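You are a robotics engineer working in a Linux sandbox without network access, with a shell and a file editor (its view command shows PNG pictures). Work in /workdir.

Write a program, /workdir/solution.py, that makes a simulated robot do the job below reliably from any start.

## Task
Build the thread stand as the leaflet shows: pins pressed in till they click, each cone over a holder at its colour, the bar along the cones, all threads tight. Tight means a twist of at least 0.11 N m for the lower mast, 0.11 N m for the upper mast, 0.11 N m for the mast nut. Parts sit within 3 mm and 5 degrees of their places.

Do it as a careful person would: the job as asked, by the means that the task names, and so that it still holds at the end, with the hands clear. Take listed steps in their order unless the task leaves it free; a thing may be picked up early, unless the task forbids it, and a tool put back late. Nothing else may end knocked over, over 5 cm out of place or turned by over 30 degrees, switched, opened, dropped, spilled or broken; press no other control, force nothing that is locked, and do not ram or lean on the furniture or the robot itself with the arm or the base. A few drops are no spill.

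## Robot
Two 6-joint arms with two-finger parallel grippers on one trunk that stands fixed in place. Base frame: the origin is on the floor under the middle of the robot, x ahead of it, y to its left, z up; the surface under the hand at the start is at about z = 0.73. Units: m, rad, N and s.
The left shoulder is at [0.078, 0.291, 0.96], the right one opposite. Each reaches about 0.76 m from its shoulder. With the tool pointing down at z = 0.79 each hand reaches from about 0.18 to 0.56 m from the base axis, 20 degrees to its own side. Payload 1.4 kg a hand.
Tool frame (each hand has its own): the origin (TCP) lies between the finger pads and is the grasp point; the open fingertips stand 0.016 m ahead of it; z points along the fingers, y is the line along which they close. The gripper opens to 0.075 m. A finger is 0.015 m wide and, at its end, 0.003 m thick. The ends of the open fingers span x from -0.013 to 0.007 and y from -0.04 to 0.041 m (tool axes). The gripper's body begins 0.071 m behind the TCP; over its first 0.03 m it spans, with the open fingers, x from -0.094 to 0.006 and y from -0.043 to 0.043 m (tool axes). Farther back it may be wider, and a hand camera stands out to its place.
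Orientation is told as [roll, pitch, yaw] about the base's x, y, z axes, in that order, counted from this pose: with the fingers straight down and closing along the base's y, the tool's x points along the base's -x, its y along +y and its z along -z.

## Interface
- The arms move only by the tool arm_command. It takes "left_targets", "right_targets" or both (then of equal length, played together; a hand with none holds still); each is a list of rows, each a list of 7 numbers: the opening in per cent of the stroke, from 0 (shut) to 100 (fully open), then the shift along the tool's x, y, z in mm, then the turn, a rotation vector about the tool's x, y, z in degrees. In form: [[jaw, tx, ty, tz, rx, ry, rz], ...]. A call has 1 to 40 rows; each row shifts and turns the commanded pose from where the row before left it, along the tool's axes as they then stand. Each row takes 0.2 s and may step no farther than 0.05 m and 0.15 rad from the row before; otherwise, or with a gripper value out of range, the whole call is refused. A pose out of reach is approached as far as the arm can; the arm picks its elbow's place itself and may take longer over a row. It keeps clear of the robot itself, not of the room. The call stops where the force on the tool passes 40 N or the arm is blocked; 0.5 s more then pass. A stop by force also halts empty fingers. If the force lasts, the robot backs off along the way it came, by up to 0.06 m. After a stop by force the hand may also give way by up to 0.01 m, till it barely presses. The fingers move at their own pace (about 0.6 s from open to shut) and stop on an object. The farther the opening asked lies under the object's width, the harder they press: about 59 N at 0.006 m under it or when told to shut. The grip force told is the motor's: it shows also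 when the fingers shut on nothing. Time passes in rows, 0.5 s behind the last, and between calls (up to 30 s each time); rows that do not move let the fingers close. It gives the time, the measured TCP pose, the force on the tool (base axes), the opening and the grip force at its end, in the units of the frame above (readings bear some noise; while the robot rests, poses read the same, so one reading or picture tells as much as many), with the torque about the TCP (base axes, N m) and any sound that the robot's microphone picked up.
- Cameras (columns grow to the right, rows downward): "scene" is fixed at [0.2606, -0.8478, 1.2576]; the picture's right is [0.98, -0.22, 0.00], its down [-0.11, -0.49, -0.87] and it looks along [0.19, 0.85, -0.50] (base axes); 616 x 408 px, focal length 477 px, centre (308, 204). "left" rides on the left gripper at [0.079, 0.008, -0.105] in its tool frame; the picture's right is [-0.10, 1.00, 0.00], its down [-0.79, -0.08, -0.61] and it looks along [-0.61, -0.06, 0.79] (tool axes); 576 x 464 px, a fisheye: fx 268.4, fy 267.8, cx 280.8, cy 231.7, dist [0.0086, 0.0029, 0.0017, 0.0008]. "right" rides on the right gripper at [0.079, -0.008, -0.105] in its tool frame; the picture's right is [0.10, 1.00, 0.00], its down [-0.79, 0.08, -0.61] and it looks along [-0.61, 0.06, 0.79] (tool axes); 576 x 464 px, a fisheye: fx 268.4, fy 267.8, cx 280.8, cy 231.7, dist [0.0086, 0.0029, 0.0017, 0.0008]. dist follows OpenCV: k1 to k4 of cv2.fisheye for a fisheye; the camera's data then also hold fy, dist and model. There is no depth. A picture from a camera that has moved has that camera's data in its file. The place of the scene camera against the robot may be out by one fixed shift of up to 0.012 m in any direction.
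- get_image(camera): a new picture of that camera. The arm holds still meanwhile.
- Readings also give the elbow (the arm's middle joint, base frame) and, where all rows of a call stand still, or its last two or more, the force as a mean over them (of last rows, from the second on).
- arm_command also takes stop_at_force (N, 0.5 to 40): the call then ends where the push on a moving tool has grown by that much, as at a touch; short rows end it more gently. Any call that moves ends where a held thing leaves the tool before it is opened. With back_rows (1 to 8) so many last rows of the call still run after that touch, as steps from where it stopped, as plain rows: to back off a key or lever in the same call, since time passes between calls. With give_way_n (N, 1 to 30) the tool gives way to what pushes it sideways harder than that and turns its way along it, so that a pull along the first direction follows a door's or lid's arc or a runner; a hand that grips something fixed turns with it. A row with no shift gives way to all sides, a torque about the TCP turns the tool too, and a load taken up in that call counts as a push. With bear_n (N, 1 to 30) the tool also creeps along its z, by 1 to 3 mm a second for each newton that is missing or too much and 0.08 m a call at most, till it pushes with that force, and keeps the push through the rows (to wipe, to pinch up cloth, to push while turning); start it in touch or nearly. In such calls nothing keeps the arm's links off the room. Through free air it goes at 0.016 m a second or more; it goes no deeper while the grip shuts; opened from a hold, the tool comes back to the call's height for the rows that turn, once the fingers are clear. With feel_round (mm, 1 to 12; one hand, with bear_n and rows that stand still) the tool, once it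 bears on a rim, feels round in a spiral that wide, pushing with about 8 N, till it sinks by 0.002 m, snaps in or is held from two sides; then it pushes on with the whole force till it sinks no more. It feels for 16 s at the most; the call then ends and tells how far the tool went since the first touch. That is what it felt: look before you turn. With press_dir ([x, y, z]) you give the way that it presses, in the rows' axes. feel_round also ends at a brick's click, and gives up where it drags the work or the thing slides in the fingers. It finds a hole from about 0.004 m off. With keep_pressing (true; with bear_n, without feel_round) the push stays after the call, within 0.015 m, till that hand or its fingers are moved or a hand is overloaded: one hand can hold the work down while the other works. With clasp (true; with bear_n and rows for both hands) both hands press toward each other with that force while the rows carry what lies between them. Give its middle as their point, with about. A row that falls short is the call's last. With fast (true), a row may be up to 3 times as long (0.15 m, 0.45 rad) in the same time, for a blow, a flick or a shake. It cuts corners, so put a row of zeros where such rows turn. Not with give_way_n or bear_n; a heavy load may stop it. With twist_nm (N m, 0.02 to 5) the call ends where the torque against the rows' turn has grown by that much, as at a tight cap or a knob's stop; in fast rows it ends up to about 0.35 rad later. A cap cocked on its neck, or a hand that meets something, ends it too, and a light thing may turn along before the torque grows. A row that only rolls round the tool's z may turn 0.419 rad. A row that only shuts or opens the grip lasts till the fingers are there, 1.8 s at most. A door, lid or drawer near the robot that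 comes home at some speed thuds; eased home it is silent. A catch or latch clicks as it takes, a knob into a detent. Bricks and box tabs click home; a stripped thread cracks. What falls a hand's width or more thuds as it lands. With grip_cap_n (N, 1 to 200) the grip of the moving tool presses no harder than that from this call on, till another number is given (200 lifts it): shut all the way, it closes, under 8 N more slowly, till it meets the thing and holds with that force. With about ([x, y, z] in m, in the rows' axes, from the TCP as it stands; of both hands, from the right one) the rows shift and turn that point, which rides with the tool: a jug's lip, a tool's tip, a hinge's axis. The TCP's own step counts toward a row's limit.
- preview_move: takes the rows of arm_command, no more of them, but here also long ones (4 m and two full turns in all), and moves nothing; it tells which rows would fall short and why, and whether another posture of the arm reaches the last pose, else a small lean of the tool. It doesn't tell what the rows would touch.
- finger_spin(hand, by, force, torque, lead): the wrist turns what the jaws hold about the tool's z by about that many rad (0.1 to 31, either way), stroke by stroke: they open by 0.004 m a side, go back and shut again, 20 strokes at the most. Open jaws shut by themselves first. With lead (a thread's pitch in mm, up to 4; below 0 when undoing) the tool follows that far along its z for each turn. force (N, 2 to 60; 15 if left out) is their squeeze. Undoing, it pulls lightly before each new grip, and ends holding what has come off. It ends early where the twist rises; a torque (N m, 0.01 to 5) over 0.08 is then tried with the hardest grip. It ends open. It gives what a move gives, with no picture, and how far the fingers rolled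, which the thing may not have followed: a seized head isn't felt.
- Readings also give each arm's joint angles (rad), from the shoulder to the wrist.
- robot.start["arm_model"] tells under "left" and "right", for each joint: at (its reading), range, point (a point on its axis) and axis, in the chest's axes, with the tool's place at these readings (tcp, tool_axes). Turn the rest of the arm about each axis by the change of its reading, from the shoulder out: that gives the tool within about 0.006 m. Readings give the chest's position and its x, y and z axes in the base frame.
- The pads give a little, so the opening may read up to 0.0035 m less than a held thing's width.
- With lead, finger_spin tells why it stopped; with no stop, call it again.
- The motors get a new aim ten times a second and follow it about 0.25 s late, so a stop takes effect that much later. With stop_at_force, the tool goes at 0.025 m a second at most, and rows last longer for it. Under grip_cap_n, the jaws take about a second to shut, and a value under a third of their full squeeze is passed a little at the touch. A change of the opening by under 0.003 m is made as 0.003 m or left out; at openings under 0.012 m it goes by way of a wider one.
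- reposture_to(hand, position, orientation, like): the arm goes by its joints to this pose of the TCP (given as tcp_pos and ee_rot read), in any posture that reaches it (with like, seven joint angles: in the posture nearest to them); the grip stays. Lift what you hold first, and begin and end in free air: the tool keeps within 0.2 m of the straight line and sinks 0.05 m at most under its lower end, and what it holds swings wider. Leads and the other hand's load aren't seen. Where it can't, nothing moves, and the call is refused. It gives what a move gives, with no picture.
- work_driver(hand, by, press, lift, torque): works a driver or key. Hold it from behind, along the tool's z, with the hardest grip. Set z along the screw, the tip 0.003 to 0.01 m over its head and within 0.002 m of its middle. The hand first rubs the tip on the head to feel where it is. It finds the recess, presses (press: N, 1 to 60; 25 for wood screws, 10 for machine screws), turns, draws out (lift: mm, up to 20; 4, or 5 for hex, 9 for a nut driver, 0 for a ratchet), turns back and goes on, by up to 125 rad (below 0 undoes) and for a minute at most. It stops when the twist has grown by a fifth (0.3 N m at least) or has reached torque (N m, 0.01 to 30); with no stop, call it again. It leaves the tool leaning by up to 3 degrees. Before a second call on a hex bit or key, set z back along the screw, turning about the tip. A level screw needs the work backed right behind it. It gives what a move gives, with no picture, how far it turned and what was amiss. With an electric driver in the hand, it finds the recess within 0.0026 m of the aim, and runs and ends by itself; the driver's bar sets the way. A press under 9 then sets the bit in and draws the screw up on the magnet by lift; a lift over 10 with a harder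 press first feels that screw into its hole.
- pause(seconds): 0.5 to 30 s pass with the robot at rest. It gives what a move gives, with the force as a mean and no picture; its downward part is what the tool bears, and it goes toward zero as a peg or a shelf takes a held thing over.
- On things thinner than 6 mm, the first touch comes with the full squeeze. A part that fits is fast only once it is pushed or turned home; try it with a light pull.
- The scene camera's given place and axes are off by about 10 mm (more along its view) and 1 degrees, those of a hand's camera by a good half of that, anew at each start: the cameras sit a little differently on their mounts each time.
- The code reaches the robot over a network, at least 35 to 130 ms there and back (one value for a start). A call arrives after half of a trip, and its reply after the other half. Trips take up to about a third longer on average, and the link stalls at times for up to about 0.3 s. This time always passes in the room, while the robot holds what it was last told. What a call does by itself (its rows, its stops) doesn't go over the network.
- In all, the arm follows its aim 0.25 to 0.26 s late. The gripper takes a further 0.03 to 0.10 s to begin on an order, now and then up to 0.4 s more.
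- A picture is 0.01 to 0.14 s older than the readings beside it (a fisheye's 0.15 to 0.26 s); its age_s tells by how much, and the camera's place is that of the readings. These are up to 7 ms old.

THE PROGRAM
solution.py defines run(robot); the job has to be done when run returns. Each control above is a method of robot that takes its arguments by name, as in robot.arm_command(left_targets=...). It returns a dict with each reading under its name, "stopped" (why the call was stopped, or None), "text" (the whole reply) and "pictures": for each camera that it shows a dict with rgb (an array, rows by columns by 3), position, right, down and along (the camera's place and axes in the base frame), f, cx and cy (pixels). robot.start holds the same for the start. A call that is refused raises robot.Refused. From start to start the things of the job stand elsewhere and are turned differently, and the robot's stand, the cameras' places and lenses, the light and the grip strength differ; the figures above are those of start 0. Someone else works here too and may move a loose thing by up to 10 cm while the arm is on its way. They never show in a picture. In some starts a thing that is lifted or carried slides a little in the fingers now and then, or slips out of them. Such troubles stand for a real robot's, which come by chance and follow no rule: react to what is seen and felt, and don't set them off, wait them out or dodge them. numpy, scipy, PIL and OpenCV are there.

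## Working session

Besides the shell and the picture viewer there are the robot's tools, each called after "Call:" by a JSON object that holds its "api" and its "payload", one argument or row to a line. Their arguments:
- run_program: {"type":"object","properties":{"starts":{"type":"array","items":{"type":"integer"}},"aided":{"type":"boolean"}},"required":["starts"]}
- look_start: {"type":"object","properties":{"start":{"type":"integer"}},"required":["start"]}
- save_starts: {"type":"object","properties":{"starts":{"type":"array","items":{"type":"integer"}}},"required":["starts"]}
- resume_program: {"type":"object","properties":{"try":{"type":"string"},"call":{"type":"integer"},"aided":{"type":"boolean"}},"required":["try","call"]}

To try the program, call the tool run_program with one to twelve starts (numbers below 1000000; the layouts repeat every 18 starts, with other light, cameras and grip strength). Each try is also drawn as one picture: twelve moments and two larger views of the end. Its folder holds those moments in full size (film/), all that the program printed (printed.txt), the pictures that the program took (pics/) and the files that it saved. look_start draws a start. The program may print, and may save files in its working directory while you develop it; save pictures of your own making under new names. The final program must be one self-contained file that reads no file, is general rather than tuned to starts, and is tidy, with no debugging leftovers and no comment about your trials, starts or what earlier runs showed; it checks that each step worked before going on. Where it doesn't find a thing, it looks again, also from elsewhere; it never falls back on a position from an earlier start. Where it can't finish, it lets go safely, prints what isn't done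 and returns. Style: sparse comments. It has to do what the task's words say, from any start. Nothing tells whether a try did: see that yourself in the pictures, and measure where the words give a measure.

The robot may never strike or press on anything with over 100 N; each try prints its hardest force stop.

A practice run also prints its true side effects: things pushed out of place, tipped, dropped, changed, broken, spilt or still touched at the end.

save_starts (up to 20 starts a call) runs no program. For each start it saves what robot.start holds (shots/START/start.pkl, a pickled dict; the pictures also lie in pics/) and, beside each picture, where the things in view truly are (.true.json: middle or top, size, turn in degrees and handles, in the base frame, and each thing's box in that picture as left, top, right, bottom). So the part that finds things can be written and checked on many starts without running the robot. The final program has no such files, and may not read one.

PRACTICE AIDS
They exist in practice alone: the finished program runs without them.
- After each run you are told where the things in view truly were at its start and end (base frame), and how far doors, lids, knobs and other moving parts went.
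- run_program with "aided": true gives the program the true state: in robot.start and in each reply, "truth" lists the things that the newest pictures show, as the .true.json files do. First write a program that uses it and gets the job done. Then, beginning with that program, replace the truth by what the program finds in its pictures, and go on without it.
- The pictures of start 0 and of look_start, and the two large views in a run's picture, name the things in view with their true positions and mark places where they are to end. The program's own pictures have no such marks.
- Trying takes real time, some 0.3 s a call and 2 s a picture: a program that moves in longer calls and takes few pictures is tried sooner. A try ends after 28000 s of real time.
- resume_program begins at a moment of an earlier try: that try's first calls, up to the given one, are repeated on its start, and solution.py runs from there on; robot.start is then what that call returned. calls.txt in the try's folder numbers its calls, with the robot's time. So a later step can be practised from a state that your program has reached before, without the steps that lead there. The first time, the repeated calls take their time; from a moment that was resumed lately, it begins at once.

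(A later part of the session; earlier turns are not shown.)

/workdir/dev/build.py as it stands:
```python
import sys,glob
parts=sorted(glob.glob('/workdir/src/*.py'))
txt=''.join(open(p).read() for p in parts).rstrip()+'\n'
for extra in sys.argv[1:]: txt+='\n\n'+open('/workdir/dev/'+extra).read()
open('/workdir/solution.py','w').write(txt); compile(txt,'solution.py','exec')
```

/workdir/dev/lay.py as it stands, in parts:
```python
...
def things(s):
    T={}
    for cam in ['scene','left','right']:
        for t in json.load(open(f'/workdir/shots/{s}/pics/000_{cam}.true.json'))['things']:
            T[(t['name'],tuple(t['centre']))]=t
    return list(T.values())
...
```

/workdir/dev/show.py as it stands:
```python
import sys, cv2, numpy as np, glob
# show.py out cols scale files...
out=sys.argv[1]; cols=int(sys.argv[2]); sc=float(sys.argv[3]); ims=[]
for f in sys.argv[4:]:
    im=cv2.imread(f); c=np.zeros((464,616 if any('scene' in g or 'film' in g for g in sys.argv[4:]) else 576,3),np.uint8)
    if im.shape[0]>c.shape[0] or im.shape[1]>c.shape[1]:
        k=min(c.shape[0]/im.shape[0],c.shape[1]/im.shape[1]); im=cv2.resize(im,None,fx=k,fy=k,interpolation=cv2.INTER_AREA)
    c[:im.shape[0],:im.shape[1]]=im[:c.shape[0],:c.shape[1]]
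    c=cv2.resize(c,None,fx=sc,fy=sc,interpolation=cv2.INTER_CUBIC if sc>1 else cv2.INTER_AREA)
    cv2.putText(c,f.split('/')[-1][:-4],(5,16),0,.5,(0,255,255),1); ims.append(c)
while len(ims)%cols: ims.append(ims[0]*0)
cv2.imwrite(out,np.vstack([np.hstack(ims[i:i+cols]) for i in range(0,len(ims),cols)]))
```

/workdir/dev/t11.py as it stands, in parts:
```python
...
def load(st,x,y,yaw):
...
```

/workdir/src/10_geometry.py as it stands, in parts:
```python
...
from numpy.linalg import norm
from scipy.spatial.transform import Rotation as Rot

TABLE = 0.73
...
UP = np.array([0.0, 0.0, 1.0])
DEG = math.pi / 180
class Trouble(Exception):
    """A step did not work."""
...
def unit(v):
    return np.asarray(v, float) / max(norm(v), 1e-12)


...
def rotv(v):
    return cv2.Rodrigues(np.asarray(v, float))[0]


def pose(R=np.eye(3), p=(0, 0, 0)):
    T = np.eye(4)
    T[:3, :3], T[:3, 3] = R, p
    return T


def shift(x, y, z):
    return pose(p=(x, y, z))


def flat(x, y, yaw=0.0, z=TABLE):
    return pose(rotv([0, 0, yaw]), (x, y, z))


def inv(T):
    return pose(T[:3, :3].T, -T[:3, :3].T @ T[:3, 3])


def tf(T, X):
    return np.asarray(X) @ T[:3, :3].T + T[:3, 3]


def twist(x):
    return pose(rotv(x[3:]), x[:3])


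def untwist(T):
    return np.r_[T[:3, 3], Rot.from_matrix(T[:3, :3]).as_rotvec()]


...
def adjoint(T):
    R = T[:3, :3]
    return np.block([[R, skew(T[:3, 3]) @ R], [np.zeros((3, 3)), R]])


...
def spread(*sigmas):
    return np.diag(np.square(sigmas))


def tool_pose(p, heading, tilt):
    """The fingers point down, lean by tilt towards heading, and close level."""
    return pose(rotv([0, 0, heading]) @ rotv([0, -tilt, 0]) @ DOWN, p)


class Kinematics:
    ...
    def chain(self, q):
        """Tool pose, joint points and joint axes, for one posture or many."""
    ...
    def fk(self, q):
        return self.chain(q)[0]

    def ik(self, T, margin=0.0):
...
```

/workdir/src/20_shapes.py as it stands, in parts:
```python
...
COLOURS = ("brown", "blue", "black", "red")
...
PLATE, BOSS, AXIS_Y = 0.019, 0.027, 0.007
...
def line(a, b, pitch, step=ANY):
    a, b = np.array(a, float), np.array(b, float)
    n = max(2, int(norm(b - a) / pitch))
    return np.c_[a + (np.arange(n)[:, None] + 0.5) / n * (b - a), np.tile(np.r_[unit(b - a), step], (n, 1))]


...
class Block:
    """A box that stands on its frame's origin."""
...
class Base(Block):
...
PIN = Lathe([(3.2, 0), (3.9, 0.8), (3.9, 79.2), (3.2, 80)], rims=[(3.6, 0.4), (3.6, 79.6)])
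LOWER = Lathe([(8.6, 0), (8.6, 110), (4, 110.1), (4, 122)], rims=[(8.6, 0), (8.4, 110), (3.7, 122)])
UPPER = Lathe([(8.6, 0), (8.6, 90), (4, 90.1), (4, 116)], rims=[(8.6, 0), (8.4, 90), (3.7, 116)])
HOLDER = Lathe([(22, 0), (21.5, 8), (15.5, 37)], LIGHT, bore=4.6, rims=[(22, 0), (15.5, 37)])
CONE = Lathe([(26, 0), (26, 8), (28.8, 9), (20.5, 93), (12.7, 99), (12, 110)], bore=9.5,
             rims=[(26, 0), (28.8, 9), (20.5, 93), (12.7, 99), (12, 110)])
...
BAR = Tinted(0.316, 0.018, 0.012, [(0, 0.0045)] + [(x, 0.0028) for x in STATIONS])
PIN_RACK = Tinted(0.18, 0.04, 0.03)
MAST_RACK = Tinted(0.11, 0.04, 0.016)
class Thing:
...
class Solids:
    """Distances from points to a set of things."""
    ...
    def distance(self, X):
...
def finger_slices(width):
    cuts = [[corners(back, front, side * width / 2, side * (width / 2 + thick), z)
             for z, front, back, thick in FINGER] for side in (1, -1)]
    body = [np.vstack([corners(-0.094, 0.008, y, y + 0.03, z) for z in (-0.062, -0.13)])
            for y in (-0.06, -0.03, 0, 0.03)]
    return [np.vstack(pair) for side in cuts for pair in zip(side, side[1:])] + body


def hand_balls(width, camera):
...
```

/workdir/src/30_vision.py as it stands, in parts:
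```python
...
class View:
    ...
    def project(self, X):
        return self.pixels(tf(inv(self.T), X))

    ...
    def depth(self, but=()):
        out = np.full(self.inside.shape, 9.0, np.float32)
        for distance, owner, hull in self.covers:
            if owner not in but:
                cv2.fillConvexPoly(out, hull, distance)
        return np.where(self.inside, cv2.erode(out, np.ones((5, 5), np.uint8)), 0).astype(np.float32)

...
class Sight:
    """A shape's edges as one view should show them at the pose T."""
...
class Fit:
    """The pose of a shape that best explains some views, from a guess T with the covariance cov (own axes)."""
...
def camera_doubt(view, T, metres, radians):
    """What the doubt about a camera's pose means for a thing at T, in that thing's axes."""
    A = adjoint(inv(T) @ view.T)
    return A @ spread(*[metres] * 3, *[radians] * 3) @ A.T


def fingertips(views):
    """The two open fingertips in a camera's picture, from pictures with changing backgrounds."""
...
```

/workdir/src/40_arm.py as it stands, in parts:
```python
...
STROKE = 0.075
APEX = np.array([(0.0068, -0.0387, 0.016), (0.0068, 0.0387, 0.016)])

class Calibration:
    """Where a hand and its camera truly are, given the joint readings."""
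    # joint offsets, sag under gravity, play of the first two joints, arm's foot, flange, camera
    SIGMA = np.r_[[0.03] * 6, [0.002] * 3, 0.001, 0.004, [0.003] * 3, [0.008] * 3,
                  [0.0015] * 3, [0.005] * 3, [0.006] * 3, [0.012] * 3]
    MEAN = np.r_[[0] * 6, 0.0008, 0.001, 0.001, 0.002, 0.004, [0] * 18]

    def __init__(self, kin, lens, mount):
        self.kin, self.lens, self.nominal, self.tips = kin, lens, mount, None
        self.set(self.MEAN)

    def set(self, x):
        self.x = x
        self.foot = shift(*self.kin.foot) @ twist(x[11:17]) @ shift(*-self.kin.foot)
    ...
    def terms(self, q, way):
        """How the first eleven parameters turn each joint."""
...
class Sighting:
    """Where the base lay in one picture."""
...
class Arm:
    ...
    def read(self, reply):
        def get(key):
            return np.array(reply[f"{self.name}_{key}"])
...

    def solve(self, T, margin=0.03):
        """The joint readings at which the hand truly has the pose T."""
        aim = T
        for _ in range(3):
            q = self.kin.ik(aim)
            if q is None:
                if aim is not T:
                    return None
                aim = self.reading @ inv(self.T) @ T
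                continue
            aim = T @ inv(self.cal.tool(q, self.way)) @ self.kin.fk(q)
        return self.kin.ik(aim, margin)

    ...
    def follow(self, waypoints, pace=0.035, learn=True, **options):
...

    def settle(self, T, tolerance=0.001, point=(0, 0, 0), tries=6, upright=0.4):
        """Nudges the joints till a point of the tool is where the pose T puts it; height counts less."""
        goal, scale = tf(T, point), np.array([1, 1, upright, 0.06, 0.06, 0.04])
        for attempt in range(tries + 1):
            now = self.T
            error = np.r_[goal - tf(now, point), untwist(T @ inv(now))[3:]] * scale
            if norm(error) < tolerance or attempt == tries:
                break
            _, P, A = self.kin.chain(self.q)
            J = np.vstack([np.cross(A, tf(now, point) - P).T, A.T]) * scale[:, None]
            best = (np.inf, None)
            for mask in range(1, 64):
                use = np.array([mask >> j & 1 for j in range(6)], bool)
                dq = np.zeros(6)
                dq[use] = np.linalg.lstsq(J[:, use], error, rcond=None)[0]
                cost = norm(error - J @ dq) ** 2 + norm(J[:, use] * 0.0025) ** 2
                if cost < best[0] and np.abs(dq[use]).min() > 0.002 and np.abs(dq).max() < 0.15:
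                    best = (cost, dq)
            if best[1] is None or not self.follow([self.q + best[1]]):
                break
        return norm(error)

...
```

```bash
cd /workdir; python3 - <<'E'
s=open('src/40_arm.py').read()
s=s.replace("APEX = np.array([(0.0068, -0.0387, 0.016), (0.0068, 0.0387, 0.016)])","APEX = np.array([(0.0036, -0.0404, 0.016), (0.0036, 0.0404, 0.016)])")
s=s.replace("""[0.003] * 3, [0.008] * 3,
                  [0.0015] * 3, [0.005] * 3, [0.006] * 3, [0.012] * 3]""","""[0.003] * 3, [0.015] * 3,
                  [0.0006] * 3, [0.004] * 3, [0.005] * 3, [0.009] * 3]""")
s=s.replace("np.r_[[0.03] * 6, [0.002] * 3, 0.001, 0.004,","np.r_[[0.015] * 3, [0.035] * 3, 0.0005, 0.001, 0.002, 0.0005, 0.002,")
s=s.replace("0.0008, 0.001, 0.001, 0.002, 0.004, [0] * 18]","0.0005, 0.001, 0.001, 0.002, 0.005, [0] * 18]")
s=s.replace('''    def solve(self, T, margin=0.03):''','''    def balls(self, Q, width=None, load=True):
        """Spheres that fill the arm, the hand and what it holds, for some postures."""
        Q = np.atleast_2d(Q)
        T, P, _ = self.kin.chain(Q + self.cal.terms(Q[len(Q) // 2], 0) @ self.cal.x[:11])
        hand = hand_balls(self.width if width is None else width, self.cal.mount)
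        if self.held and load:
            hand = np.vstack([hand, np.c_[tf(self.grip, self.held.shape.balls[:, :3]), self.held.shape.balls[:, 3]]])
        links = [(P[:, j] + s * (P[:, j + 1] - P[:, j]))[:, None] for j, parts in ((1, 4), (2, 6), (3, 2))
                 for s in np.arange(1, parts + 1) / parts]
        X = np.concatenate([*links, hand[:, :3] @ T[:, :3, :3].transpose(0, 2, 1) + T[:, None, :3, 3]], 1)
        return tf(self.cal.foot, X), np.r_[[0.045] * len(links), hand[:, 3]]

    def solve(self, T, margin=0.03):''')
open('src/40_arm.py','w').write(s)
E
cat > src/50_plan.py <<'E'
# ---------------------------------------------------------------- keeping clear

CHEST = Thing("chest", Block(0.3, 0.5, 0, 0.2), flat(-0.02, 0))


class Room:
    """What one arm has to keep clear of."""

    def __init__(self, arm, other, things, width=None, load=True):
        self.arm, self.width, self.load = arm, width, load
        self.solids = Solids([CHEST] + [t for t in things if t is not arm.held and (not other or t is not other.held)])
        self.other = other.balls(other.q) if other else None

    def clearance(self, Q):
        X, r = self.arm.balls(Q, self.width, self.load)
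        gap = X[..., 2] - TABLE
        low = gap < 0.34
        gap[low] = np.minimum(gap[low], self.solids.distance(X[low]))
        if self.other:
            Y, s = self.other[0][0], self.other[1]
            apart = np.sqrt(np.maximum((X ** 2).sum(-1)[..., None] + (Y ** 2).sum(-1) - 2 * X @ Y.T, 0))
            gap = np.minimum(gap, (apart - s).min(-1) - 0.03)
        return (gap - r).min(-1)

    def bearing(self, p):
        return math.atan2(p[1] - self.arm.kin.foot[1], p[0] - self.arm.kin.foot[0])

    def above(self, q):
        """Some postures that lift the hand from where q has it."""
        T = self.arm.kin.fk(q)
        out = unit(T[:3, 3] * (1, 1, 0) - self.arm.kin.foot * (1, 1, 0))
        for rise, back in ((0.03, 0), (0.07, 0), (0.13, 0), (0.2, 0.03), (0.03, 0.06), (0.1, 0.08), (0.2, 0.12)):
            for tip in (0, 0.15, 0.3, 0.5):
                lifted = self.arm.kin.ik(pose(rotv(np.cross(out, UP) * tip) @ T[:3, :3],
                                              T[:3, 3] + rise * UP - back * out), 0.05)
                if lifted is not None:
                    yield lifted
                    break

    def route(self, goal, margin=0.025):
        """Waypoints to a posture, or None."""
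        kin, rng = self.arm.kin, np.random.default_rng(1)
        ends = np.array([self.arm.q, goal])
        tips, given = kin.fk(ends)[:, :3, 3], self.clearance(ends) - 0.002

        def free(a, b):
            Q = np.linspace(a, b, int(np.abs(a - b) @ REACH / 0.012) + 2)
            away = norm(kin.fk(Q)[:, None, :3, 3] - tips, axis=-1)
            need = np.minimum((given + 0.12 * away).min(1), margin)
            return all(np.all(self.clearance(Q[k::4]) >= need[k::4]) for k in range(min(4, len(Q))))

        if free(*ends):
            return [goal]
        nodes = [*ends, *self.above(ends[0]), *self.above(goal)]
        for _ in range(40):
            p = tips[0] + rng.random() * (tips[1] - tips[0]) + rng.normal(0, 0.07, 3)
            p[2] = rng.uniform(0.95, 1.2)
            q = kin.ik(tool_pose(p, self.bearing(p) + rng.normal(0, 0.4), rng.uniform(0.2, 1.1)), 0.05)
            nodes += [] if q is None else [q]
        nodes = np.array(nodes)
        nodes = nodes[(np.arange(len(nodes)) < 2) | (self.clearance(nodes) > min(given.min(), margin))]
        cost, checked = np.abs(nodes[:, None] - nodes) @ REACH + 0.1, {(0, 1): False}
        cost[0, 1] = cost[1, 0] = 0
        for _ in range(150):
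            before = dijkstra(cost, indices=0, return_predecessors=True)[1]
            if before[1] < 0:
                return None
            path = [1]
            while path[0]:
                path.insert(0, before[path[0]])
            for a, b in zip(path, path[1:]):
                if (a, b) not in checked:
                    checked[a, b] = checked[b, a] = free(nodes[a], nodes[b])
                if not checked[a, b]:
                    cost[a, b] = cost[b, a] = 0
                    break
            else:
                return list(nodes[path[1:]])
        return None


E
python3 - <<'E'
s=open('/workdir/src/50_plan.py').read()
s=s.replace('''flat(-0.02, 0))
''','''flat(-0.02, 0))
REACH = np.array([0.5, 0.45, 0.4, 0.22, 0.18, 0.1])
''')
open('/workdir/src/50_plan.py','w').write(s)
s=open('/workdir/src/10_geometry.py').read()
s=s.replace("from scipy.spatial","from scipy.sparse.csgraph import dijkstra\nfrom scipy.spatial")
open('/workdir/src/10_geometry.py','w').write(s)
E
grep -h "body" runs/*/printed.txt | head; python3 - <<'E'
import pickle,numpy as np
d=pickle.load(open('/workdir/shots/12/start.pkl','rb'))
print(d.keys()); print(d['text'][:1500]); print(d['arm_model']['left'])
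L=pickle.load(open('/workdir/runs/004_start12/log.pkl','rb'))
print(L[3]['state']['text'])
E
cat runs/004_start12/calls.txt | head -8 | cut -c1-250
```

```text
dict_keys(['stopped', 'text', 'clock', 'left_tcp_pos', 'left_ee_rot', 'left_contact_force', 'left_moment', 'left_grip_width', 'left_grip_force', 'left_joint angles', 'left_elbow', 'right_tcp_pos', 'right_ee_rot', 'right_contact_force', 'right_moment', 'right_grip_width', 'right_grip_force', 'right_joint angles', 'right_elbow', 'chest position', 'chest axes', 'pictures', 'arm_model'])
clock: 0.0
left_tcp_pos: [0.3136, 0.2412, 1.007]
left_ee_rot: [0.007, -0.005, 0.0]
left_contact_force: [-0.4, 0.2, -0.5]
left_moment: [0.01, 0.0, 0.08]
left_grip_width: 0.0751
left_grip_force: 0.1
left_joint angles: [0.199, 0.12, 0.0, 1.59, 1.428, 1.578, 0.199]
left_elbow: [0.1102, 0.2901, 1.2223]
right_tcp_pos: [0.27, -0.0446, 0.957]
right_ee_rot: [0.001, -0.009, 0.007]
right_contact_force: [-0.1, -0.2, 0.0]
right_moment: [-0.01, 0.01, 0.01]
right_grip_width: 0.0751
right_grip_force: 0.2
right_joint angles: [0.791, 0.335, 0.0, 1.522, 1.278, 1.576, 0.785]
right_elbow: [0.135, -0.2241, 1.2091]
chest position: [-0.0, 0.0, 0.9603]
chest axes: [[1.0, 0.0, 0.0], [0.0, 1.0, 0.0], [0.0, 0.0, 1.0]]
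{'at': [0.19897, 0.11956, 0.0, 1.59017, 1.4282, 1.5783, 0.19844], 'range': [[-2.58309, 3.01942], [-1.53589, 2.05949], [0.0, 0.0], [0.03491, 3.05433], [-1.53589, 1.53589], [0.03491, 3.10669], [-2.05949, 2.05949]], 'point': [[0.06, 0.3, -0.0409], [0.0796, 0.296, 0.0], [0.0796, 0.296, 0.0], [0.1105, 0.2898, 0.2621], [0.3565, 0.2402, 0.2876], [0.3955, 0.2323, 0.2137], [0.3569, 0.2404, 0.1783]], 'axis': [[0.0, 0.0, -1.0], [0.1977, 0.9803, 0.0], [0.0, 0.0, 0.0], [0.1977, 0.9803, 0.0], [0.1977, 0.9803, 0.0], [0.9803, -0.1977, 0.0036], [-0.005, -0.0066, 1.0]], 'slides': [False, False, False, False, False, False, False], 'tcp': [0.3136, 0.2413, 0.0471], 'tool_axes': [[-1.0, 0.0007, -0.005], [0.0007, 1.0, 0.0066], [0.005, 0.0066, -1.0]]}
clock: 17.0
left_tcp_pos: [0.4102, 0.1106, 0.9058]
left_ee_rot: [0.209, -0.457, -1.464]
left_contact_force: [-4.3, 2.9, -1.9]
left_mean force: [-4.13, 2.31, -1.22]
left_moment: [-0.03, -0.08, 0.05]
left_grip_width: 0.0751
left_grip_force: 0.0
left_joint angles: [0.475, 0.23, 0.0, 1.899, 0.574, 1.321, -0.883]
left_elbow: [0.1311, 0.2629, 1.2171]
right_tcp_pos: [0.249, -0.4178, 0.9991]
right_ee_rot: [-0.003, -0.171, -0.569]
right_contact_force: [-1.8, 3.0, -2.3]
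right_mean force: [-2.0, 2.42, -1.7]
right_moment: [-0.03, 0.03, 0.01]
right_grip_width: 0.0751
right_grip_force: 0.0
right_joint angles: [-0.557, -0.175, 0.0, 1.892, 1.253, 1.576, 0.012]
right_elbow: [0.038, -0.286, 1.2198]
left joints allow a turn about the tool's z of: [1.047, -3.142]
chest position: [-0.0, 0.0, 0.9603]
chest axes: [[1.0, 0.0, 0.0], [0.0, 1.0, 0.0], [0.0, 0.0, 1.0]]
1 2.6 s arm_command
2 5.2 s arm_command
3 6.5 s arm_command
4 6.6 s get_image
5 9.6 s arm_command
6 11.4 s arm_command
7 11.5 s get_image
8 12.5 s arm_command
```

```bash
cd /workdir; python3 dev/show.py v/a.png 3 1 shots/{1,2,3,4,5,7,8,11,16}/pics/000_scene.png
```

```text
(no output)
```

View /workdir/v/a.png

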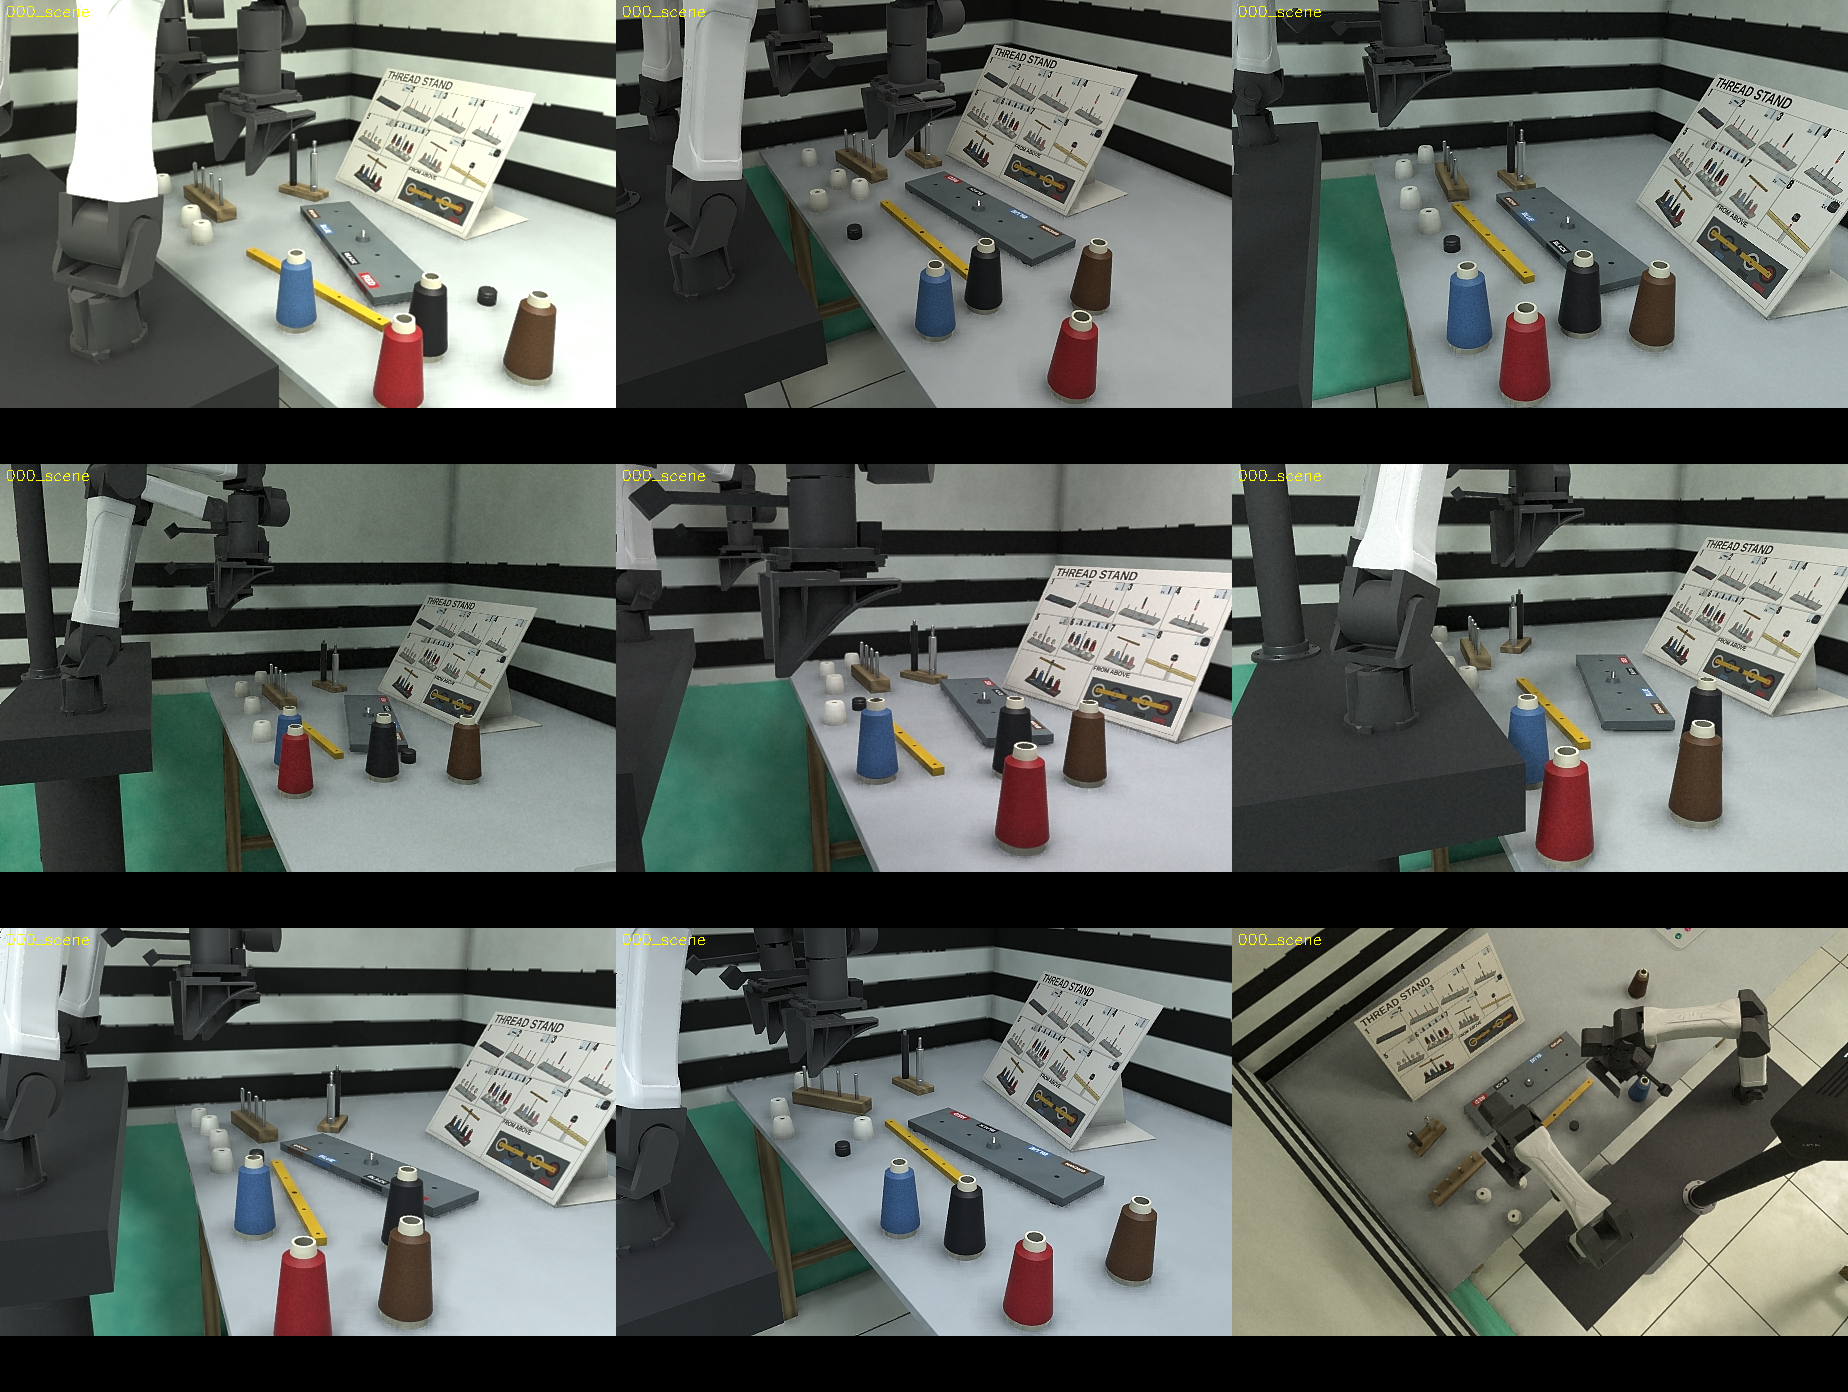

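```bash
cd /workdir; python3 - <<'E'
import pickle,numpy as np
def ray(s,u,v):
    p=pickle.load(open(f'/workdir/shots/{s}/start.pkl','rb'))['pictures']['scene']
    d=np.array(p['along'])+(u-p['cx'])/p['f']*np.array(p['right'])+(v-p['cy'])/p['f']*np.array(p['down'])
    return np.array(p['position']),d/np.linalg.norm(d)
def tri(obs):
    A=np.zeros((3,3));b=np.zeros(3)
    for o in obs:
        c,d=ray(*o); M=np.eye(3)-np.outer(d,d); A+=M; b+=M@c
    return np.linalg.solve(A,b).round(3)
print(tri([(1,278,369),(7,293,304),(4,152,263),(2,205,318),(11,164,345),(8,113,312)]))
print(tri([(7,293,363),(4,152,310),(2,210,362),(8,113,362)]))
# leaflet corners on the table plane, top corners
import sys; sys.path.insert(0,'dev')
from lay import things
for s,pts in {1:[(337,181),(467,237)],2:[(322,143),(447,215)],3:[(231,215),(371,317)],4:[(380,237),(470,268)],5:[(387,233),(565,279)],7:[(364,203),(505,251)],8:[(427,225),(572,279)],11:[(366,151),(475,221)],16:[(180,172),(292,94)]}.items():
    b=[t for t in things(s) if 'base' in t['name']][0]
    out=[]
    for u,v in pts:
        c,d=ray(s,u,v); out.append((c+d*(.73-c[2])/d[2])[:2].round(3))
    print(s,b['centre'],b['yaw'],out,np.linalg.norm(out[0]-out[1]))
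E
```

```text
[ 0.165 -0.434  0.866]
[ 0.164 -0.431  0.806]
1 [0.573, -0.108, 0.749] -111.0 [array([0.791, 0.201]), array([ 0.768, -0.204])] 0.40565256069695904
2 [0.583, -0.115, 0.749] 97.0 [array([0.759, 0.314]), array([ 0.77 , -0.191])] 0.5051197877731578
3 [0.567, -0.02, 0.749] -85.0 [array([0.424, 0.195]), array([ 0.528, -0.234])] 0.44142609800509086
4 [0.636, -0.1, 0.749] 73.0 [array([0.764, 0.156]), array([ 0.847, -0.166])] 0.33252518701596123
5 [0.697, 0.01, 0.749] 80.0 [array([0.803, 0.126]), array([ 0.954, -0.23 ])] 0.386700142229092
7 [0.499, 0.046, 0.749] 73.0 [array([0.559, 0.311]), array([ 0.666, -0.056])] 0.3822800020927069
8 [0.575, -0.048, 0.749] -68.0 [array([0.738, 0.034]), array([ 0.834, -0.267])] 0.3159382851127733
11 [0.653, -0.156, 0.749] 97.0 [array([0.943, 0.274]), array([ 0.863, -0.193])] 0.4738027015541385
16 [0.517, 0.079, 0.749] 86.0 [array([0.732, 0.364]), array([ 0.694, -0.053])] 0.4187278352342963
```

```bash
cd /workdir; python3 - <<'E'
s=open('/workdir/src/50_plan.py').read()
s=s.replace('''CHEST = Thing("chest", Block(0.3, 0.5, 0, 0.2), flat(-0.02, 0))''','''CHEST = [Thing("slab", Block(0.34, 0.88, 0, 0.145), flat(0, 0)), Thing("pole", Block(0.12, 0.08, 0, 0.7), flat(0, 0))]''')
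s=s.replace("[CHEST] + [t","CHEST + [t")
open('/workdir/src/50_plan.py','w').write(s)
s=open('/workdir/src/40_arm.py').read()
s=s.replace('''    def settle(self, T,''','''    def slide(self, T, pace=0.012, **options):
        """Moves the hand in a straight line."""
        start = self.T
        step = untwist(inv(start) @ T)
        n = int(max(norm(step[:3]) / 0.02, norm(step[3:]) / 0.1)) + 1
        path = [self.solve(start @ twist(step * k / n), 0.01) for k in range(1, n + 1)]
        if any(q is None for q in path):
            raise Trouble("a move is out of reach")
        return self.follow(path, pace, **options)

    def settle(self, T,''')
open('/workdir/src/40_arm.py','w').write(s)
E
cat > src/60_job.py <<'E'
# ---------------------------------------------------------------- moving and looking

def raised(T, dz):
    return shift(0, 0, dz) @ T


class Worker:
    def __init__(self, robot):
        self.robot = robot
        self.arms = self.left, self.right = Arm(robot, "left"), Arm(robot, "right")
        self.things, self.sightings, self.base = [], [], None

    def other(self, arm):
        return self.right if arm is self.left else self.left

    def room(self, arm, but=(), alone=False, **hand):
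        return Room(arm, None if alone else self.other(arm), [t for t in self.things if t not in but], **hand)

    def go(self, arm, q, but=()):
        route = self.room(arm, but).route(q)
        if route is None:
            raise Trouble(f"the {arm.name} hand has no free way")
        if not arm.follow(route, 0.025 if arm.held else 0.04):
            raise Trouble(f"the {arm.name} arm was stopped on its way")

    def rest(self, arm):
        side = np.sign(arm.kin.foot[1])
        q = arm.solve(tool_pose((0.33, 0.42 * side, 1.03), 0.35 * side, 0.3))
        if np.abs(q - arm.q).max() > 0.1:
            self.go(arm, q)

    def look(self, arm):
        view = arm.view(self.robot.get_image(camera=arm.name)["pictures"][arm.name])
        self.cover(view)
        return view

    def cover(self, view):
        view.covers = []
        for arm in self.arms:
            view.cover("hand", arm.T, finger_slices(arm.width))
            if arm.held:
                arm.held.T = arm.T @ arm.grip
        for thing in self.things:
            view.cover(thing, thing.T, thing.shape.slices)

    def refit(self, thing, view, slack=0.003, turn=0.02, doubt=1.0):
        """Fits a standing thing near where it is held to be."""
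        cov = spread(slack, slack, 0.0002, 0.001, 0.001, turn) + camera_doubt(view, thing.T, 0.001 * doubt, 0.004 * doubt)
        return Fit([view], thing.shape, thing.T, cov, but=[thing])

    def calibration_looks(self, arm, count, floor):
        """Postures with the base in view that tell most about the arm's errors."""
        rng, room, found = np.random.default_rng(2), self.room(arm), []
        for _ in range(500):
            aim = tf(self.base.T, (rng.uniform(-0.1, 0.1), rng.uniform(-0.04, 0.04), PLATE))
            T = tool_pose(aim, room.bearing(aim) + rng.uniform(-1.4, 1.4), rng.uniform(0, 0.8))
            T = T @ twist([0, 0, 0, rng.uniform(-0.25, 0.25), 0, 0])
            ray = T[:3, :3] @ (-0.4, 0, 0.92)
            T[:3, 3] = aim - ray * (floor + rng.uniform(0, 0.1) - aim[2]) / max(-ray[2], 0.45)
            q = arm.solve(T, 0.1) if ray[2] < -0.45 else None
            if q is not None and room.clearance(q)[0] > 0.04 and arm.balls(q)[0][0, :, 2].min() > floor - 0.02:
                camera, J = arm.cal.camera(q, 0)
                found.append((q, np.diag([1000] * 3 + [300] * 3) @ adjoint(inv(camera)) @ J))
        H, chosen = np.diag(Calibration.SIGMA ** -2), []
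        for _ in range(min(count, len(found))):
            cov = np.linalg.inv(H)
            q, J = found.pop(int(np.argmax([np.linalg.det(np.eye(6) + J @ cov @ J.T) for _, J in found])))
            H += J.T @ J
            chosen.append(q)
        while chosen:
            yield chosen.pop(int(np.argmin(np.abs(np.array(chosen) - arm.q) @ REACH)))

    def calibrate(self, count, floor, group, doubt):
        for arm in self.arms:
            self.rest(self.other(arm))
            views = []
            for q in self.calibration_looks(arm, count, floor):
                self.go(arm, q)
                views.append(self.look(arm))
                fit = self.refit(self.base, views[-1], 0.004, doubt=doubt)
                views[-1].slopes = {}
                if fit.score > 0.5 and fit.count > 100:
                    self.sightings.append(Sighting(views[-1], fit, group))
            if arm.cal.tips is None:
                arm.cal.tips = fingertips(views)
            self.base.T = calibrate(self.arms, self.sightings)[group]


E
cat > dev/aid.py <<'E'
import pickle, os, time
np.set_printoptions(precision=2,suppress=True,linewidth=200)
MM=np.r_[[1e3]*3,[1/DEG]*3]
class Proxy:
    """counts calls, keeps the truth"""
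    def __init__(s,robot,n=0): s.r=robot; s.n=n; s.start=robot.start; s.Refused=robot.Refused; s.truth=robot.start.get('truth',[]); s.last=None
    def __getattr__(s,k):
        f=getattr(s.r,k)
        def g(**kw):
            s.n+=1; d=f(**kw); s.last=d
            if d.get('pictures'): s.truth=d.get('truth',[])
            return d
        return g
def extra(text):
    keep=[l for l in text.split('\n') if not l.startswith(('left_','right_','chest','clock','left joints','right joints'))]
    return ' | '.join(keep)
SH={'spool pin':PIN,'lower mast':LOWER,'upper mast':UPPER,'cone holder':HOLDER,'thread guide bar':BAR}
def truth_things(start):
    import json
    out=[]
    for t in start:
        n=t['name']; sh=CONE if 'thread cone' in n else Base() if 'base' in n else SH.get(n)
        if sh is None: continue
        out.append(Thing(n,sh,flat(*t['centre'][:2],t['yaw']*DEG,t['foot_top_z'][0])))
    return out
def aided_world(w,layout=None):
    w.things=truth_things(layout or w.robot.start['truth'])
    w.base=[t for t in w.things if 'base' in t.name][0]; w.base.shape.order=COLOURS
    P=np.array([t.p for t in w.things if t.shape is PIN]); d=P[P[:,1].argmax()]-P[P[:,1].argmin()]
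    w.things.append(Thing('pin rack',PIN_RACK,flat(*P.mean(0)[:2],math.atan2(d[1],d[0]))))
    P=np.array([t.p for t in w.things if t.shape in(LOWER,UPPER)]); d=P[1]-P[0]
    w.things.append(Thing('mast rack',MAST_RACK,flat(*P.mean(0)[:2],math.atan2(d[1],d[0]))))
    w.things.append(Thing('leaflet',Block(.1,.3,0,.22),flat(w.base.p[0]+.22,w.base.p[1]+.02)))
def regauge(w,B0):
    G=w.base.T@inv(B0); w.gauge=G
    for t in w.things:
        if t is not w.base: t.T=G@t.T
def overlay(view,items,name,scale=3,crop=None):
    im=cv2.resize(np.clip(view.img*1.3,0,255).astype(np.uint8)[...,::-1],None,fx=scale,fy=scale,interpolation=cv2.INTER_CUBIC)
    for k,(shape,T,but) in enumerate(items):
        s=Sight(view,view.depth(but),shape,T)
        for u,v in s.uv: cv2.circle(im,(int((u+.5)*scale),int((v+.5)*scale)),1,[(0,255,0),(0,0,255),(255,0,255),(0,255,255)][k%4],-1)
    if crop is not None:
        u,v=view.project(np.array(crop)); u=int(np.clip(u*scale,288,im.shape[1]-288)); v=int(np.clip(v*scale,232,im.shape[0]-232)); im=im[v-232:v+232,u-288:u+288]
    cv2.imwrite(name,im)
def checkpoint(w,name):
    r=w.robot; w.robot=None
    for a in w.arms: a.robot=None
    ims=[]
    class P(pickle.Pickler):
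        def persistent_id(s,o):
            if isinstance(o,(Lathe,Tinted)):
                for k,v in globals().items():
                    if v is o: return 'G'+k
            if isinstance(o,np.ndarray) and o.size>100000: return 'N'
            if isinstance(o,type) and o.__name__ in globals() and globals()[o.__name__] is o and o.__module__==Thing.__module__: return 'G'+o.__name__
    with open(name+'.ck','wb') as f: P(f).dump((w.__dict__,r.n))
    w.robot=r
    for a in w.arms: a.robot=r
    print('checkpoint',name,'call',r.n)
def restore(robot,path,cls):
    class U(pickle.Unpickler):
        def persistent_load(s,i): return None if i=='N' else globals()[i[1:]]
    d,n=U(open(path,'rb')).load(); w=cls.__new__(cls); w.__dict__.update(d); w.robot=Proxy(robot,n)
    for a in w.arms: a.robot=w.robot
    return w
def true_of(w,name,near):
    L=[t for t in w.robot.truth if t['name']==name]
    if not L: return None
    return min(L,key=lambda t:norm(np.array(t['centre'])-near))
E
cat > dev/e1.py <<'E'
def run(robot):
    w=Worker(Proxy(robot)); aided_world(w); B0=w.base.T
    t0=time.process_time()
    w.calibrate(10,.89,0,8); regauge(w,B0)
    print(len(w.sightings),np.array([s.misfit for s in w.sightings]),untwist(inv(B0)@w.base.T)*MM,time.process_time()-t0)
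    for a in w.arms: print(a.cal.x*1e3,a.lag*1e3)
    w.rest(w.right)
    checkpoint(w,'cal')
    a=w.left
    # close looks at every part
    VV=[]
    for t in w.things:
        if t.shape not in(PIN,LOWER,UPPER,HOLDER,BAR): continue
        room=w.room(a); p=t.p+(0,0,t.shape.height+.035)
        for tilt in(.3,.5,.7,.9):
            q=a.solve(tool_pose(p,room.bearing(p),tilt),.08)
            if q is not None and room.clearance(q)[0]>.01: break
        else: print('none',t.name); continue
        w.go(a,q); e=untwist(inv(a.T)@tool_pose(p,room.bearing(p),tilt))*MM; n=w.robot.n
        e2=a.settle(tool_pose(p,room.bearing(p),tilt))
        v=w.look(a); f=w.refit(t,v)
        print(t.name,e,'settled %.1f in %d'%(e2*1e3,w.robot.n-n-1),'fit',untwist(inv(t.T)@f.T)*MM,'%.2f'%f.score,f.count)
        overlay(v,[(t.shape,f.T,[t])],f'o{len(VV)}.png',crop=t.p+(0,0,t.shape.height/2)); VV.append(v)
E
python3 dev/build.py aid.py e1.py
```

```text
(no output)
```

Call:
{"api": "run_program", "payload": {
  "starts": [12,9],
  "aided": true
}}

```text
start 12: the program crashed; ended at 26 s after 14 calls; force stops 0; side effects: none; picture: runs/006_start12/film.png
truly, at the start (base frame, m): cone stand base middle [0.455, 0.005, 0.749], turned 95.0 degrees; cone holder middle [0.261, 0.479, 0.748], turned 17.0 degrees; brown thread cone middle [0.378, -0.368, 0.785], turned 78.0 degrees; cone holder middle [0.262, 0.305, 0.748], turned 122.0 degrees; blue thread cone middle [0.248, -0.215, 0.785], turned 0.0 degrees; cone holder middle [0.258, 0.226, 0.748], turned 122.0 degrees; black thread cone middle [0.5, -0.25, 0.785], turned 138.0 degrees; cone holder middle [0.302, 0.135, 0.748], turned -122.0 degrees; red thread cone middle [0.338, -0.467, 0.785],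 turned 128.0 degrees; thread guide bar middle [0.321, -0.101, 0.736], turned -91.0 degrees; spool pin middle [0.337, 0.437, 0.776], turned 9.0 degrees; spool pin middle [0.344, 0.394, 0.776], turned 9.0 degrees; spool pin middle [0.351, 0.35, 0.776], turned 9.0 degrees; spool pin middle [0.358, 0.307, 0.776], turned 9.0 degrees; lower mast middle [0.489, 0.345, 0.807], turned 20.0 degrees; upper mast middle [0.51, 0.289, 0.804], turned 20.0 degrees
truly, at the end (base frame, m): cone stand base middle [0.455, 0.005, 0.749], turned 95.0 degrees; cone holder middle [0.261, 0.479, 0.748], turned 17.0 degrees; brown thread cone middle [0.378, -0.368, 0.785], turned 78.0 degrees; cone holder middle [0.262, 0.305, 0.748], turned 122.0 degrees; blue thread cone middle [0.248, -0.215, 0.785], turned 0.0 degrees; cone holder middle [0.258, 0.226, 0.748], turned 122.0 degrees; black thread cone middle [0.5, -0.25, 0.785], turned 138.0 degrees; cone holder middle [0.302, 0.135, 0.748], turned -122.0 degrees; red thread cone middle [0.338, -0.467, 0.785], turned 128.0 degrees; thread guide bar middle [0.321, -0.101, 0.736], turned -91.0 degrees; spool pin middle [0.337, 0.437, 0.776], turned 9.0 degrees; spool pin middle [0.344, 0.394, 0.776], turned 9.0 degrees; spool pin middle [0.351, 0.35, 0.776], turned 9.0 degrees; spool pin middle [0.358, 0.307, 0.776], turned 9.0 degrees; lower mast middle [0.489, 0.345, 0.807], turned 20.0 degrees; upper mast middle [0.51, 0.289, 0.804], turned 20.0 degrees
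Traceback (most recent call last):
  File "solution.py", line 1037, in run
    w.calibrate(10,.89,0,8); regauge(w,B0)
    ~~~~~~~~~~~^^^^^^^^^^^^
  File "solution.py", line 951, in calibrate
    self.go(arm, q)
    ~~~~~~~^^^^^^^^
  File "solution.py", line 897, in go
    raise Trouble(f"the {arm.name} arm was stopped on its way")
<run_path>.Trouble: the left arm was stopped on its way

start 9: the program crashed; ended at 27 s after 18 calls; force stops 0; side effects: none; picture: runs/006_start9/film.png
truly, at the start (base frame, m): cone stand base middle [0.515, 0.008, 0.749], turned -95.0 degrees; cone holder middle [0.348, 0.49, 0.748], turned 90.0 degrees; brown thread cone middle [0.452, -0.461, 0.785], turned -98.0 degrees; cone holder middle [0.326, 0.332, 0.748], turned 28.0 degrees; blue thread cone middle [0.326, -0.129, 0.785], turned -168.0 degrees; cone holder middle [0.38, 0.165, 0.748], turned -77.0 degrees; black thread cone middle [0.479, -0.275, 0.785], turned 6.0 degrees; cone holder middle [0.306, 0.117, 0.748], turned 141.0 degrees; red thread cone middle [0.338, -0.376, 0.785], turned -48.0 degrees; thread guide bar middle [0.401, -0.058, 0.736], turned -85.0 degrees; spool pin middle [0.448, 0.417, 0.776], turned 2.0 degrees; spool pin middle [0.45, 0.373, 0.776], turned 2.0 degrees; spool pin middle [0.452, 0.329, 0.776], turned 2.0 degrees; spool pin middle [0.453, 0.285, 0.776], turned 2.0 degrees; lower mast middle [0.553, 0.326, 0.807], turned 27.0 degrees; upper mast middle [0.58, 0.273, 0.804], turned 27.0 degrees
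truly, at the end (base frame, m): cone stand base middle [0.515, 0.008, 0.749], turned -95.0 degrees; cone holder middle [0.348, 0.49, 0.748], turned 90.0 degrees; brown thread cone middle [0.452, -0.461, 0.785], turned -98.0 degrees; cone holder middle [0.326, 0.332, 0.748], turned 28.0 degrees; blue thread cone middle [0.326, -0.129, 0.785], turned -168.0 degrees; cone holder middle [0.38, 0.165, 0.748], turned -77.0 degrees; black thread cone middle [0.479, -0.275, 0.785], turned 6.0 degrees; cone holder middle [0.306, 0.117, 0.748], turned 141.0 degrees; red thread cone middle [0.338, -0.376, 0.785], turned -48.0 degrees; thread guide bar middle [0.401, -0.058, 0.736], turned -85.0 degrees; spool pin middle [0.448, 0.417, 0.776], turned 2.0 degrees; spool pin middle [0.45, 0.373, 0.776], turned 2.0 degrees; spool pin middle [0.452, 0.329, 0.776], turned 2.0 degrees; spool pin middle [0.453, 0.285, 0.776], turned 2.0 degrees; lower mast middle [0.553, 0.326, 0.807], turned 27.0 degrees; upper mast middle [0.58, 0.273, 0.804], turned 27.0 degrees
Traceback (most recent call last):
  File "solution.py", line 1037, in run
    w.calibrate(10,.89,0,8); regauge(w,B0)
    ~~~~~~~~~~~^^^^^^^^^^^^
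  File "solution.py", line 951, in calibrate
    self.go(arm, q)
    ~~~~~~~^^^^^^^^
  File "solution.py", line 897, in go
    raise Trouble(f"the {arm.name} arm was stopped on its way")
<run_path>.Trouble: the left arm was stopped on its way
```

```bash
cd /workdir; cat runs/006_start12/calls.txt; python3 - <<'E'
s=open('/workdir/dev/aid.py').read()
s=s.replace("""            if d.get('pictures'): s.truth""","""            with open('log.txt','a') as fh: fh.write(f"#{s.n} {k} "+str({a:(b if not a.endswith('targets') else len(b)) for a,b in kw.items()})+' '+(extra(d['text']) if k!='get_image' else '')+'\\n')
            if d.get('stopped') or 'out of reach' in d['text']: print('#',s.n,d.get('stopped'),'|',extra(d['text'])[:400])
            if d.get('pictures'): s.truth""")
open('/workdir/dev/aid.py','w').write(s)
E
python3 dev/build.py aid.py e1.py
```

```text
1 3.0 s arm_command
2 5.9 s arm_command
3 6.0 s get_image
4 11.0 s arm_command
5 11.0 s get_image
6 13.0 s arm_command
7 13.1 s get_image
8 18.8 s arm_command
9 18.9 s get_image
10 20.8 s arm_command
11 20.9 s get_image
12 23.7 s arm_command
13 23.8 s get_image
14 25.7 s arm_command
```

Call:
{"api": "run_program", "payload": {
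  "starts": [12],
  "aided": true
}}

```text
start 12: the program crashed; ended at 26 s after 14 calls; force stops 0; side effects: none; picture: runs/007_start12/film.png
truly, at the start (base frame, m): cone stand base middle [0.455, 0.005, 0.749], turned 95.0 degrees; cone holder middle [0.261, 0.479, 0.748], turned 17.0 degrees; brown thread cone middle [0.378, -0.368, 0.785], turned 78.0 degrees; cone holder middle [0.262, 0.305, 0.748], turned 122.0 degrees; blue thread cone middle [0.248, -0.215, 0.785], turned 0.0 degrees; cone holder middle [0.258, 0.226, 0.748], turned 122.0 degrees; black thread cone middle [0.5, -0.25, 0.785], turned 138.0 degrees; cone holder middle [0.302, 0.135, 0.748], turned -122.0 degrees; red thread cone middle [0.338, -0.467, 0.785], turned 128.0 degrees; thread guide bar middle [0.321, -0.101, 0.736], turned -91.0 degrees; spool pin middle [0.337, 0.437, 0.776], turned 9.0 degrees; spool pin middle [0.344, 0.394, 0.776], turned 9.0 degrees; spool pin middle [0.351, 0.35, 0.776], turned 9.0 degrees; spool pin middle [0.358, 0.307, 0.776], turned 9.0 degrees; lower mast middle [0.489, 0.345, 0.807], turned 20.0 degrees; upper mast middle [0.51, 0.289, 0.804], turned 20.0 degrees
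truly, at the end (base frame, m): cone stand base middle [0.455, 0.005, 0.749], turned 95.0 degrees; cone holder middle [0.261, 0.479, 0.748], turned 17.0 degrees; brown thread cone middle [0.378, -0.368, 0.785], turned 78.0 degrees; cone holder middle [0.262, 0.305, 0.748], turned 122.0 degrees; blue thread cone middle [0.248, -0.215, 0.785], turned 0.0 degrees; cone holder middle [0.258, 0.226, 0.748], turned 122.0 degrees; black thread cone middle [0.5, -0.25, 0.785], turned 138.0 degrees; cone holder middle [0.302, 0.135, 0.748], turned -122.0 degrees; red thread cone middle [0.338, -0.467, 0.785], turned 128.0 degrees; thread guide bar middle [0.321, -0.101, 0.736], turned -91.0 degrees; spool pin middle [0.337, 0.437, 0.776], turned 9.0 degrees; spool pin middle [0.344, 0.394, 0.776], turned 9.0 degrees; spool pin middle [0.351, 0.35, 0.776], turned 9.0 degrees; spool pin middle [0.358, 0.307, 0.776], turned 9.0 degrees; lower mast middle [0.489, 0.345, 0.807], turned 20.0 degrees; upper mast middle [0.51, 0.289, 0.804], turned 20.0 degrees
# 14 None | left hand out of reach, approached as far as the arm can: row 6 (row 6: the arm would meet the robot's body; short by 0.008 m and 0.017 rad)
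Traceback (most recent call last):
  File "solution.py", line 1039, in run
    w.calibrate(10,.89,0,8); regauge(w,B0)
    ~~~~~~~~~~~^^^^^^^^^^^^
  File "solution.py", line 951, in calibrate
    self.go(arm, q)
    ~~~~~~~^^^^^^^^
  File "solution.py", line 897, in go
    raise Trouble(f"the {arm.name} arm was stopped on its way")
<run_path>.Trouble: the left arm was stopped on its way
```

```bash
cd /workdir; cat > dev/e2.py <<'E'
def run(robot):
    w=Worker(Proxy(robot)); aided_world(w); a=w.left; rng=np.random.default_rng(0); out=[]
    for phase in range(3):
        if phase==0: w.rest(w.right)
        else:
            w.rest(a)
            w.go(w.right,w.right.solve(tool_pose((.42,-.08,.98),.3+phase*.5,.5)))
        w.go(a,a.solve(tool_pose((.40,.16,.98),-.3,.4)))
        k=0
        while k<(150 if phase==0 else 60):
            p=rng.uniform([.18,-.15,.77],[.36,.55,1.08]) if phase==0 else rng.uniform([.25,-.2,.8],[.55,.05,1.1])
            room=w.room(a); q=a.kin.ik(tool_pose(p,room.bearing(p)+rng.uniform(-1.3,1.3),rng.uniform(-.1,1)),.05)
            if q is None or Room(a,w.right,[]).clearance(q)[0]>.05: continue
            Q=np.linspace(a.q,q,40); T=[a.command,*a.kin.fk(Q)[1:]]
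            rows=[[100,*map(float,untwist(inv(x)@y)*MM)] for x,y in zip(T,T[1:])]
            d=robot.preview_move(left_targets=rows); k+=1
            out.append((phase,Q,w.right.q,d['text']))
    pickle.dump((out,robot.start),open('probe.pkl','wb'))
    print(out[0][3]); print(out[1][3]); print(out[-1][3])
E
python3 dev/build.py aid.py e2.py
```

```text
(no output)
```

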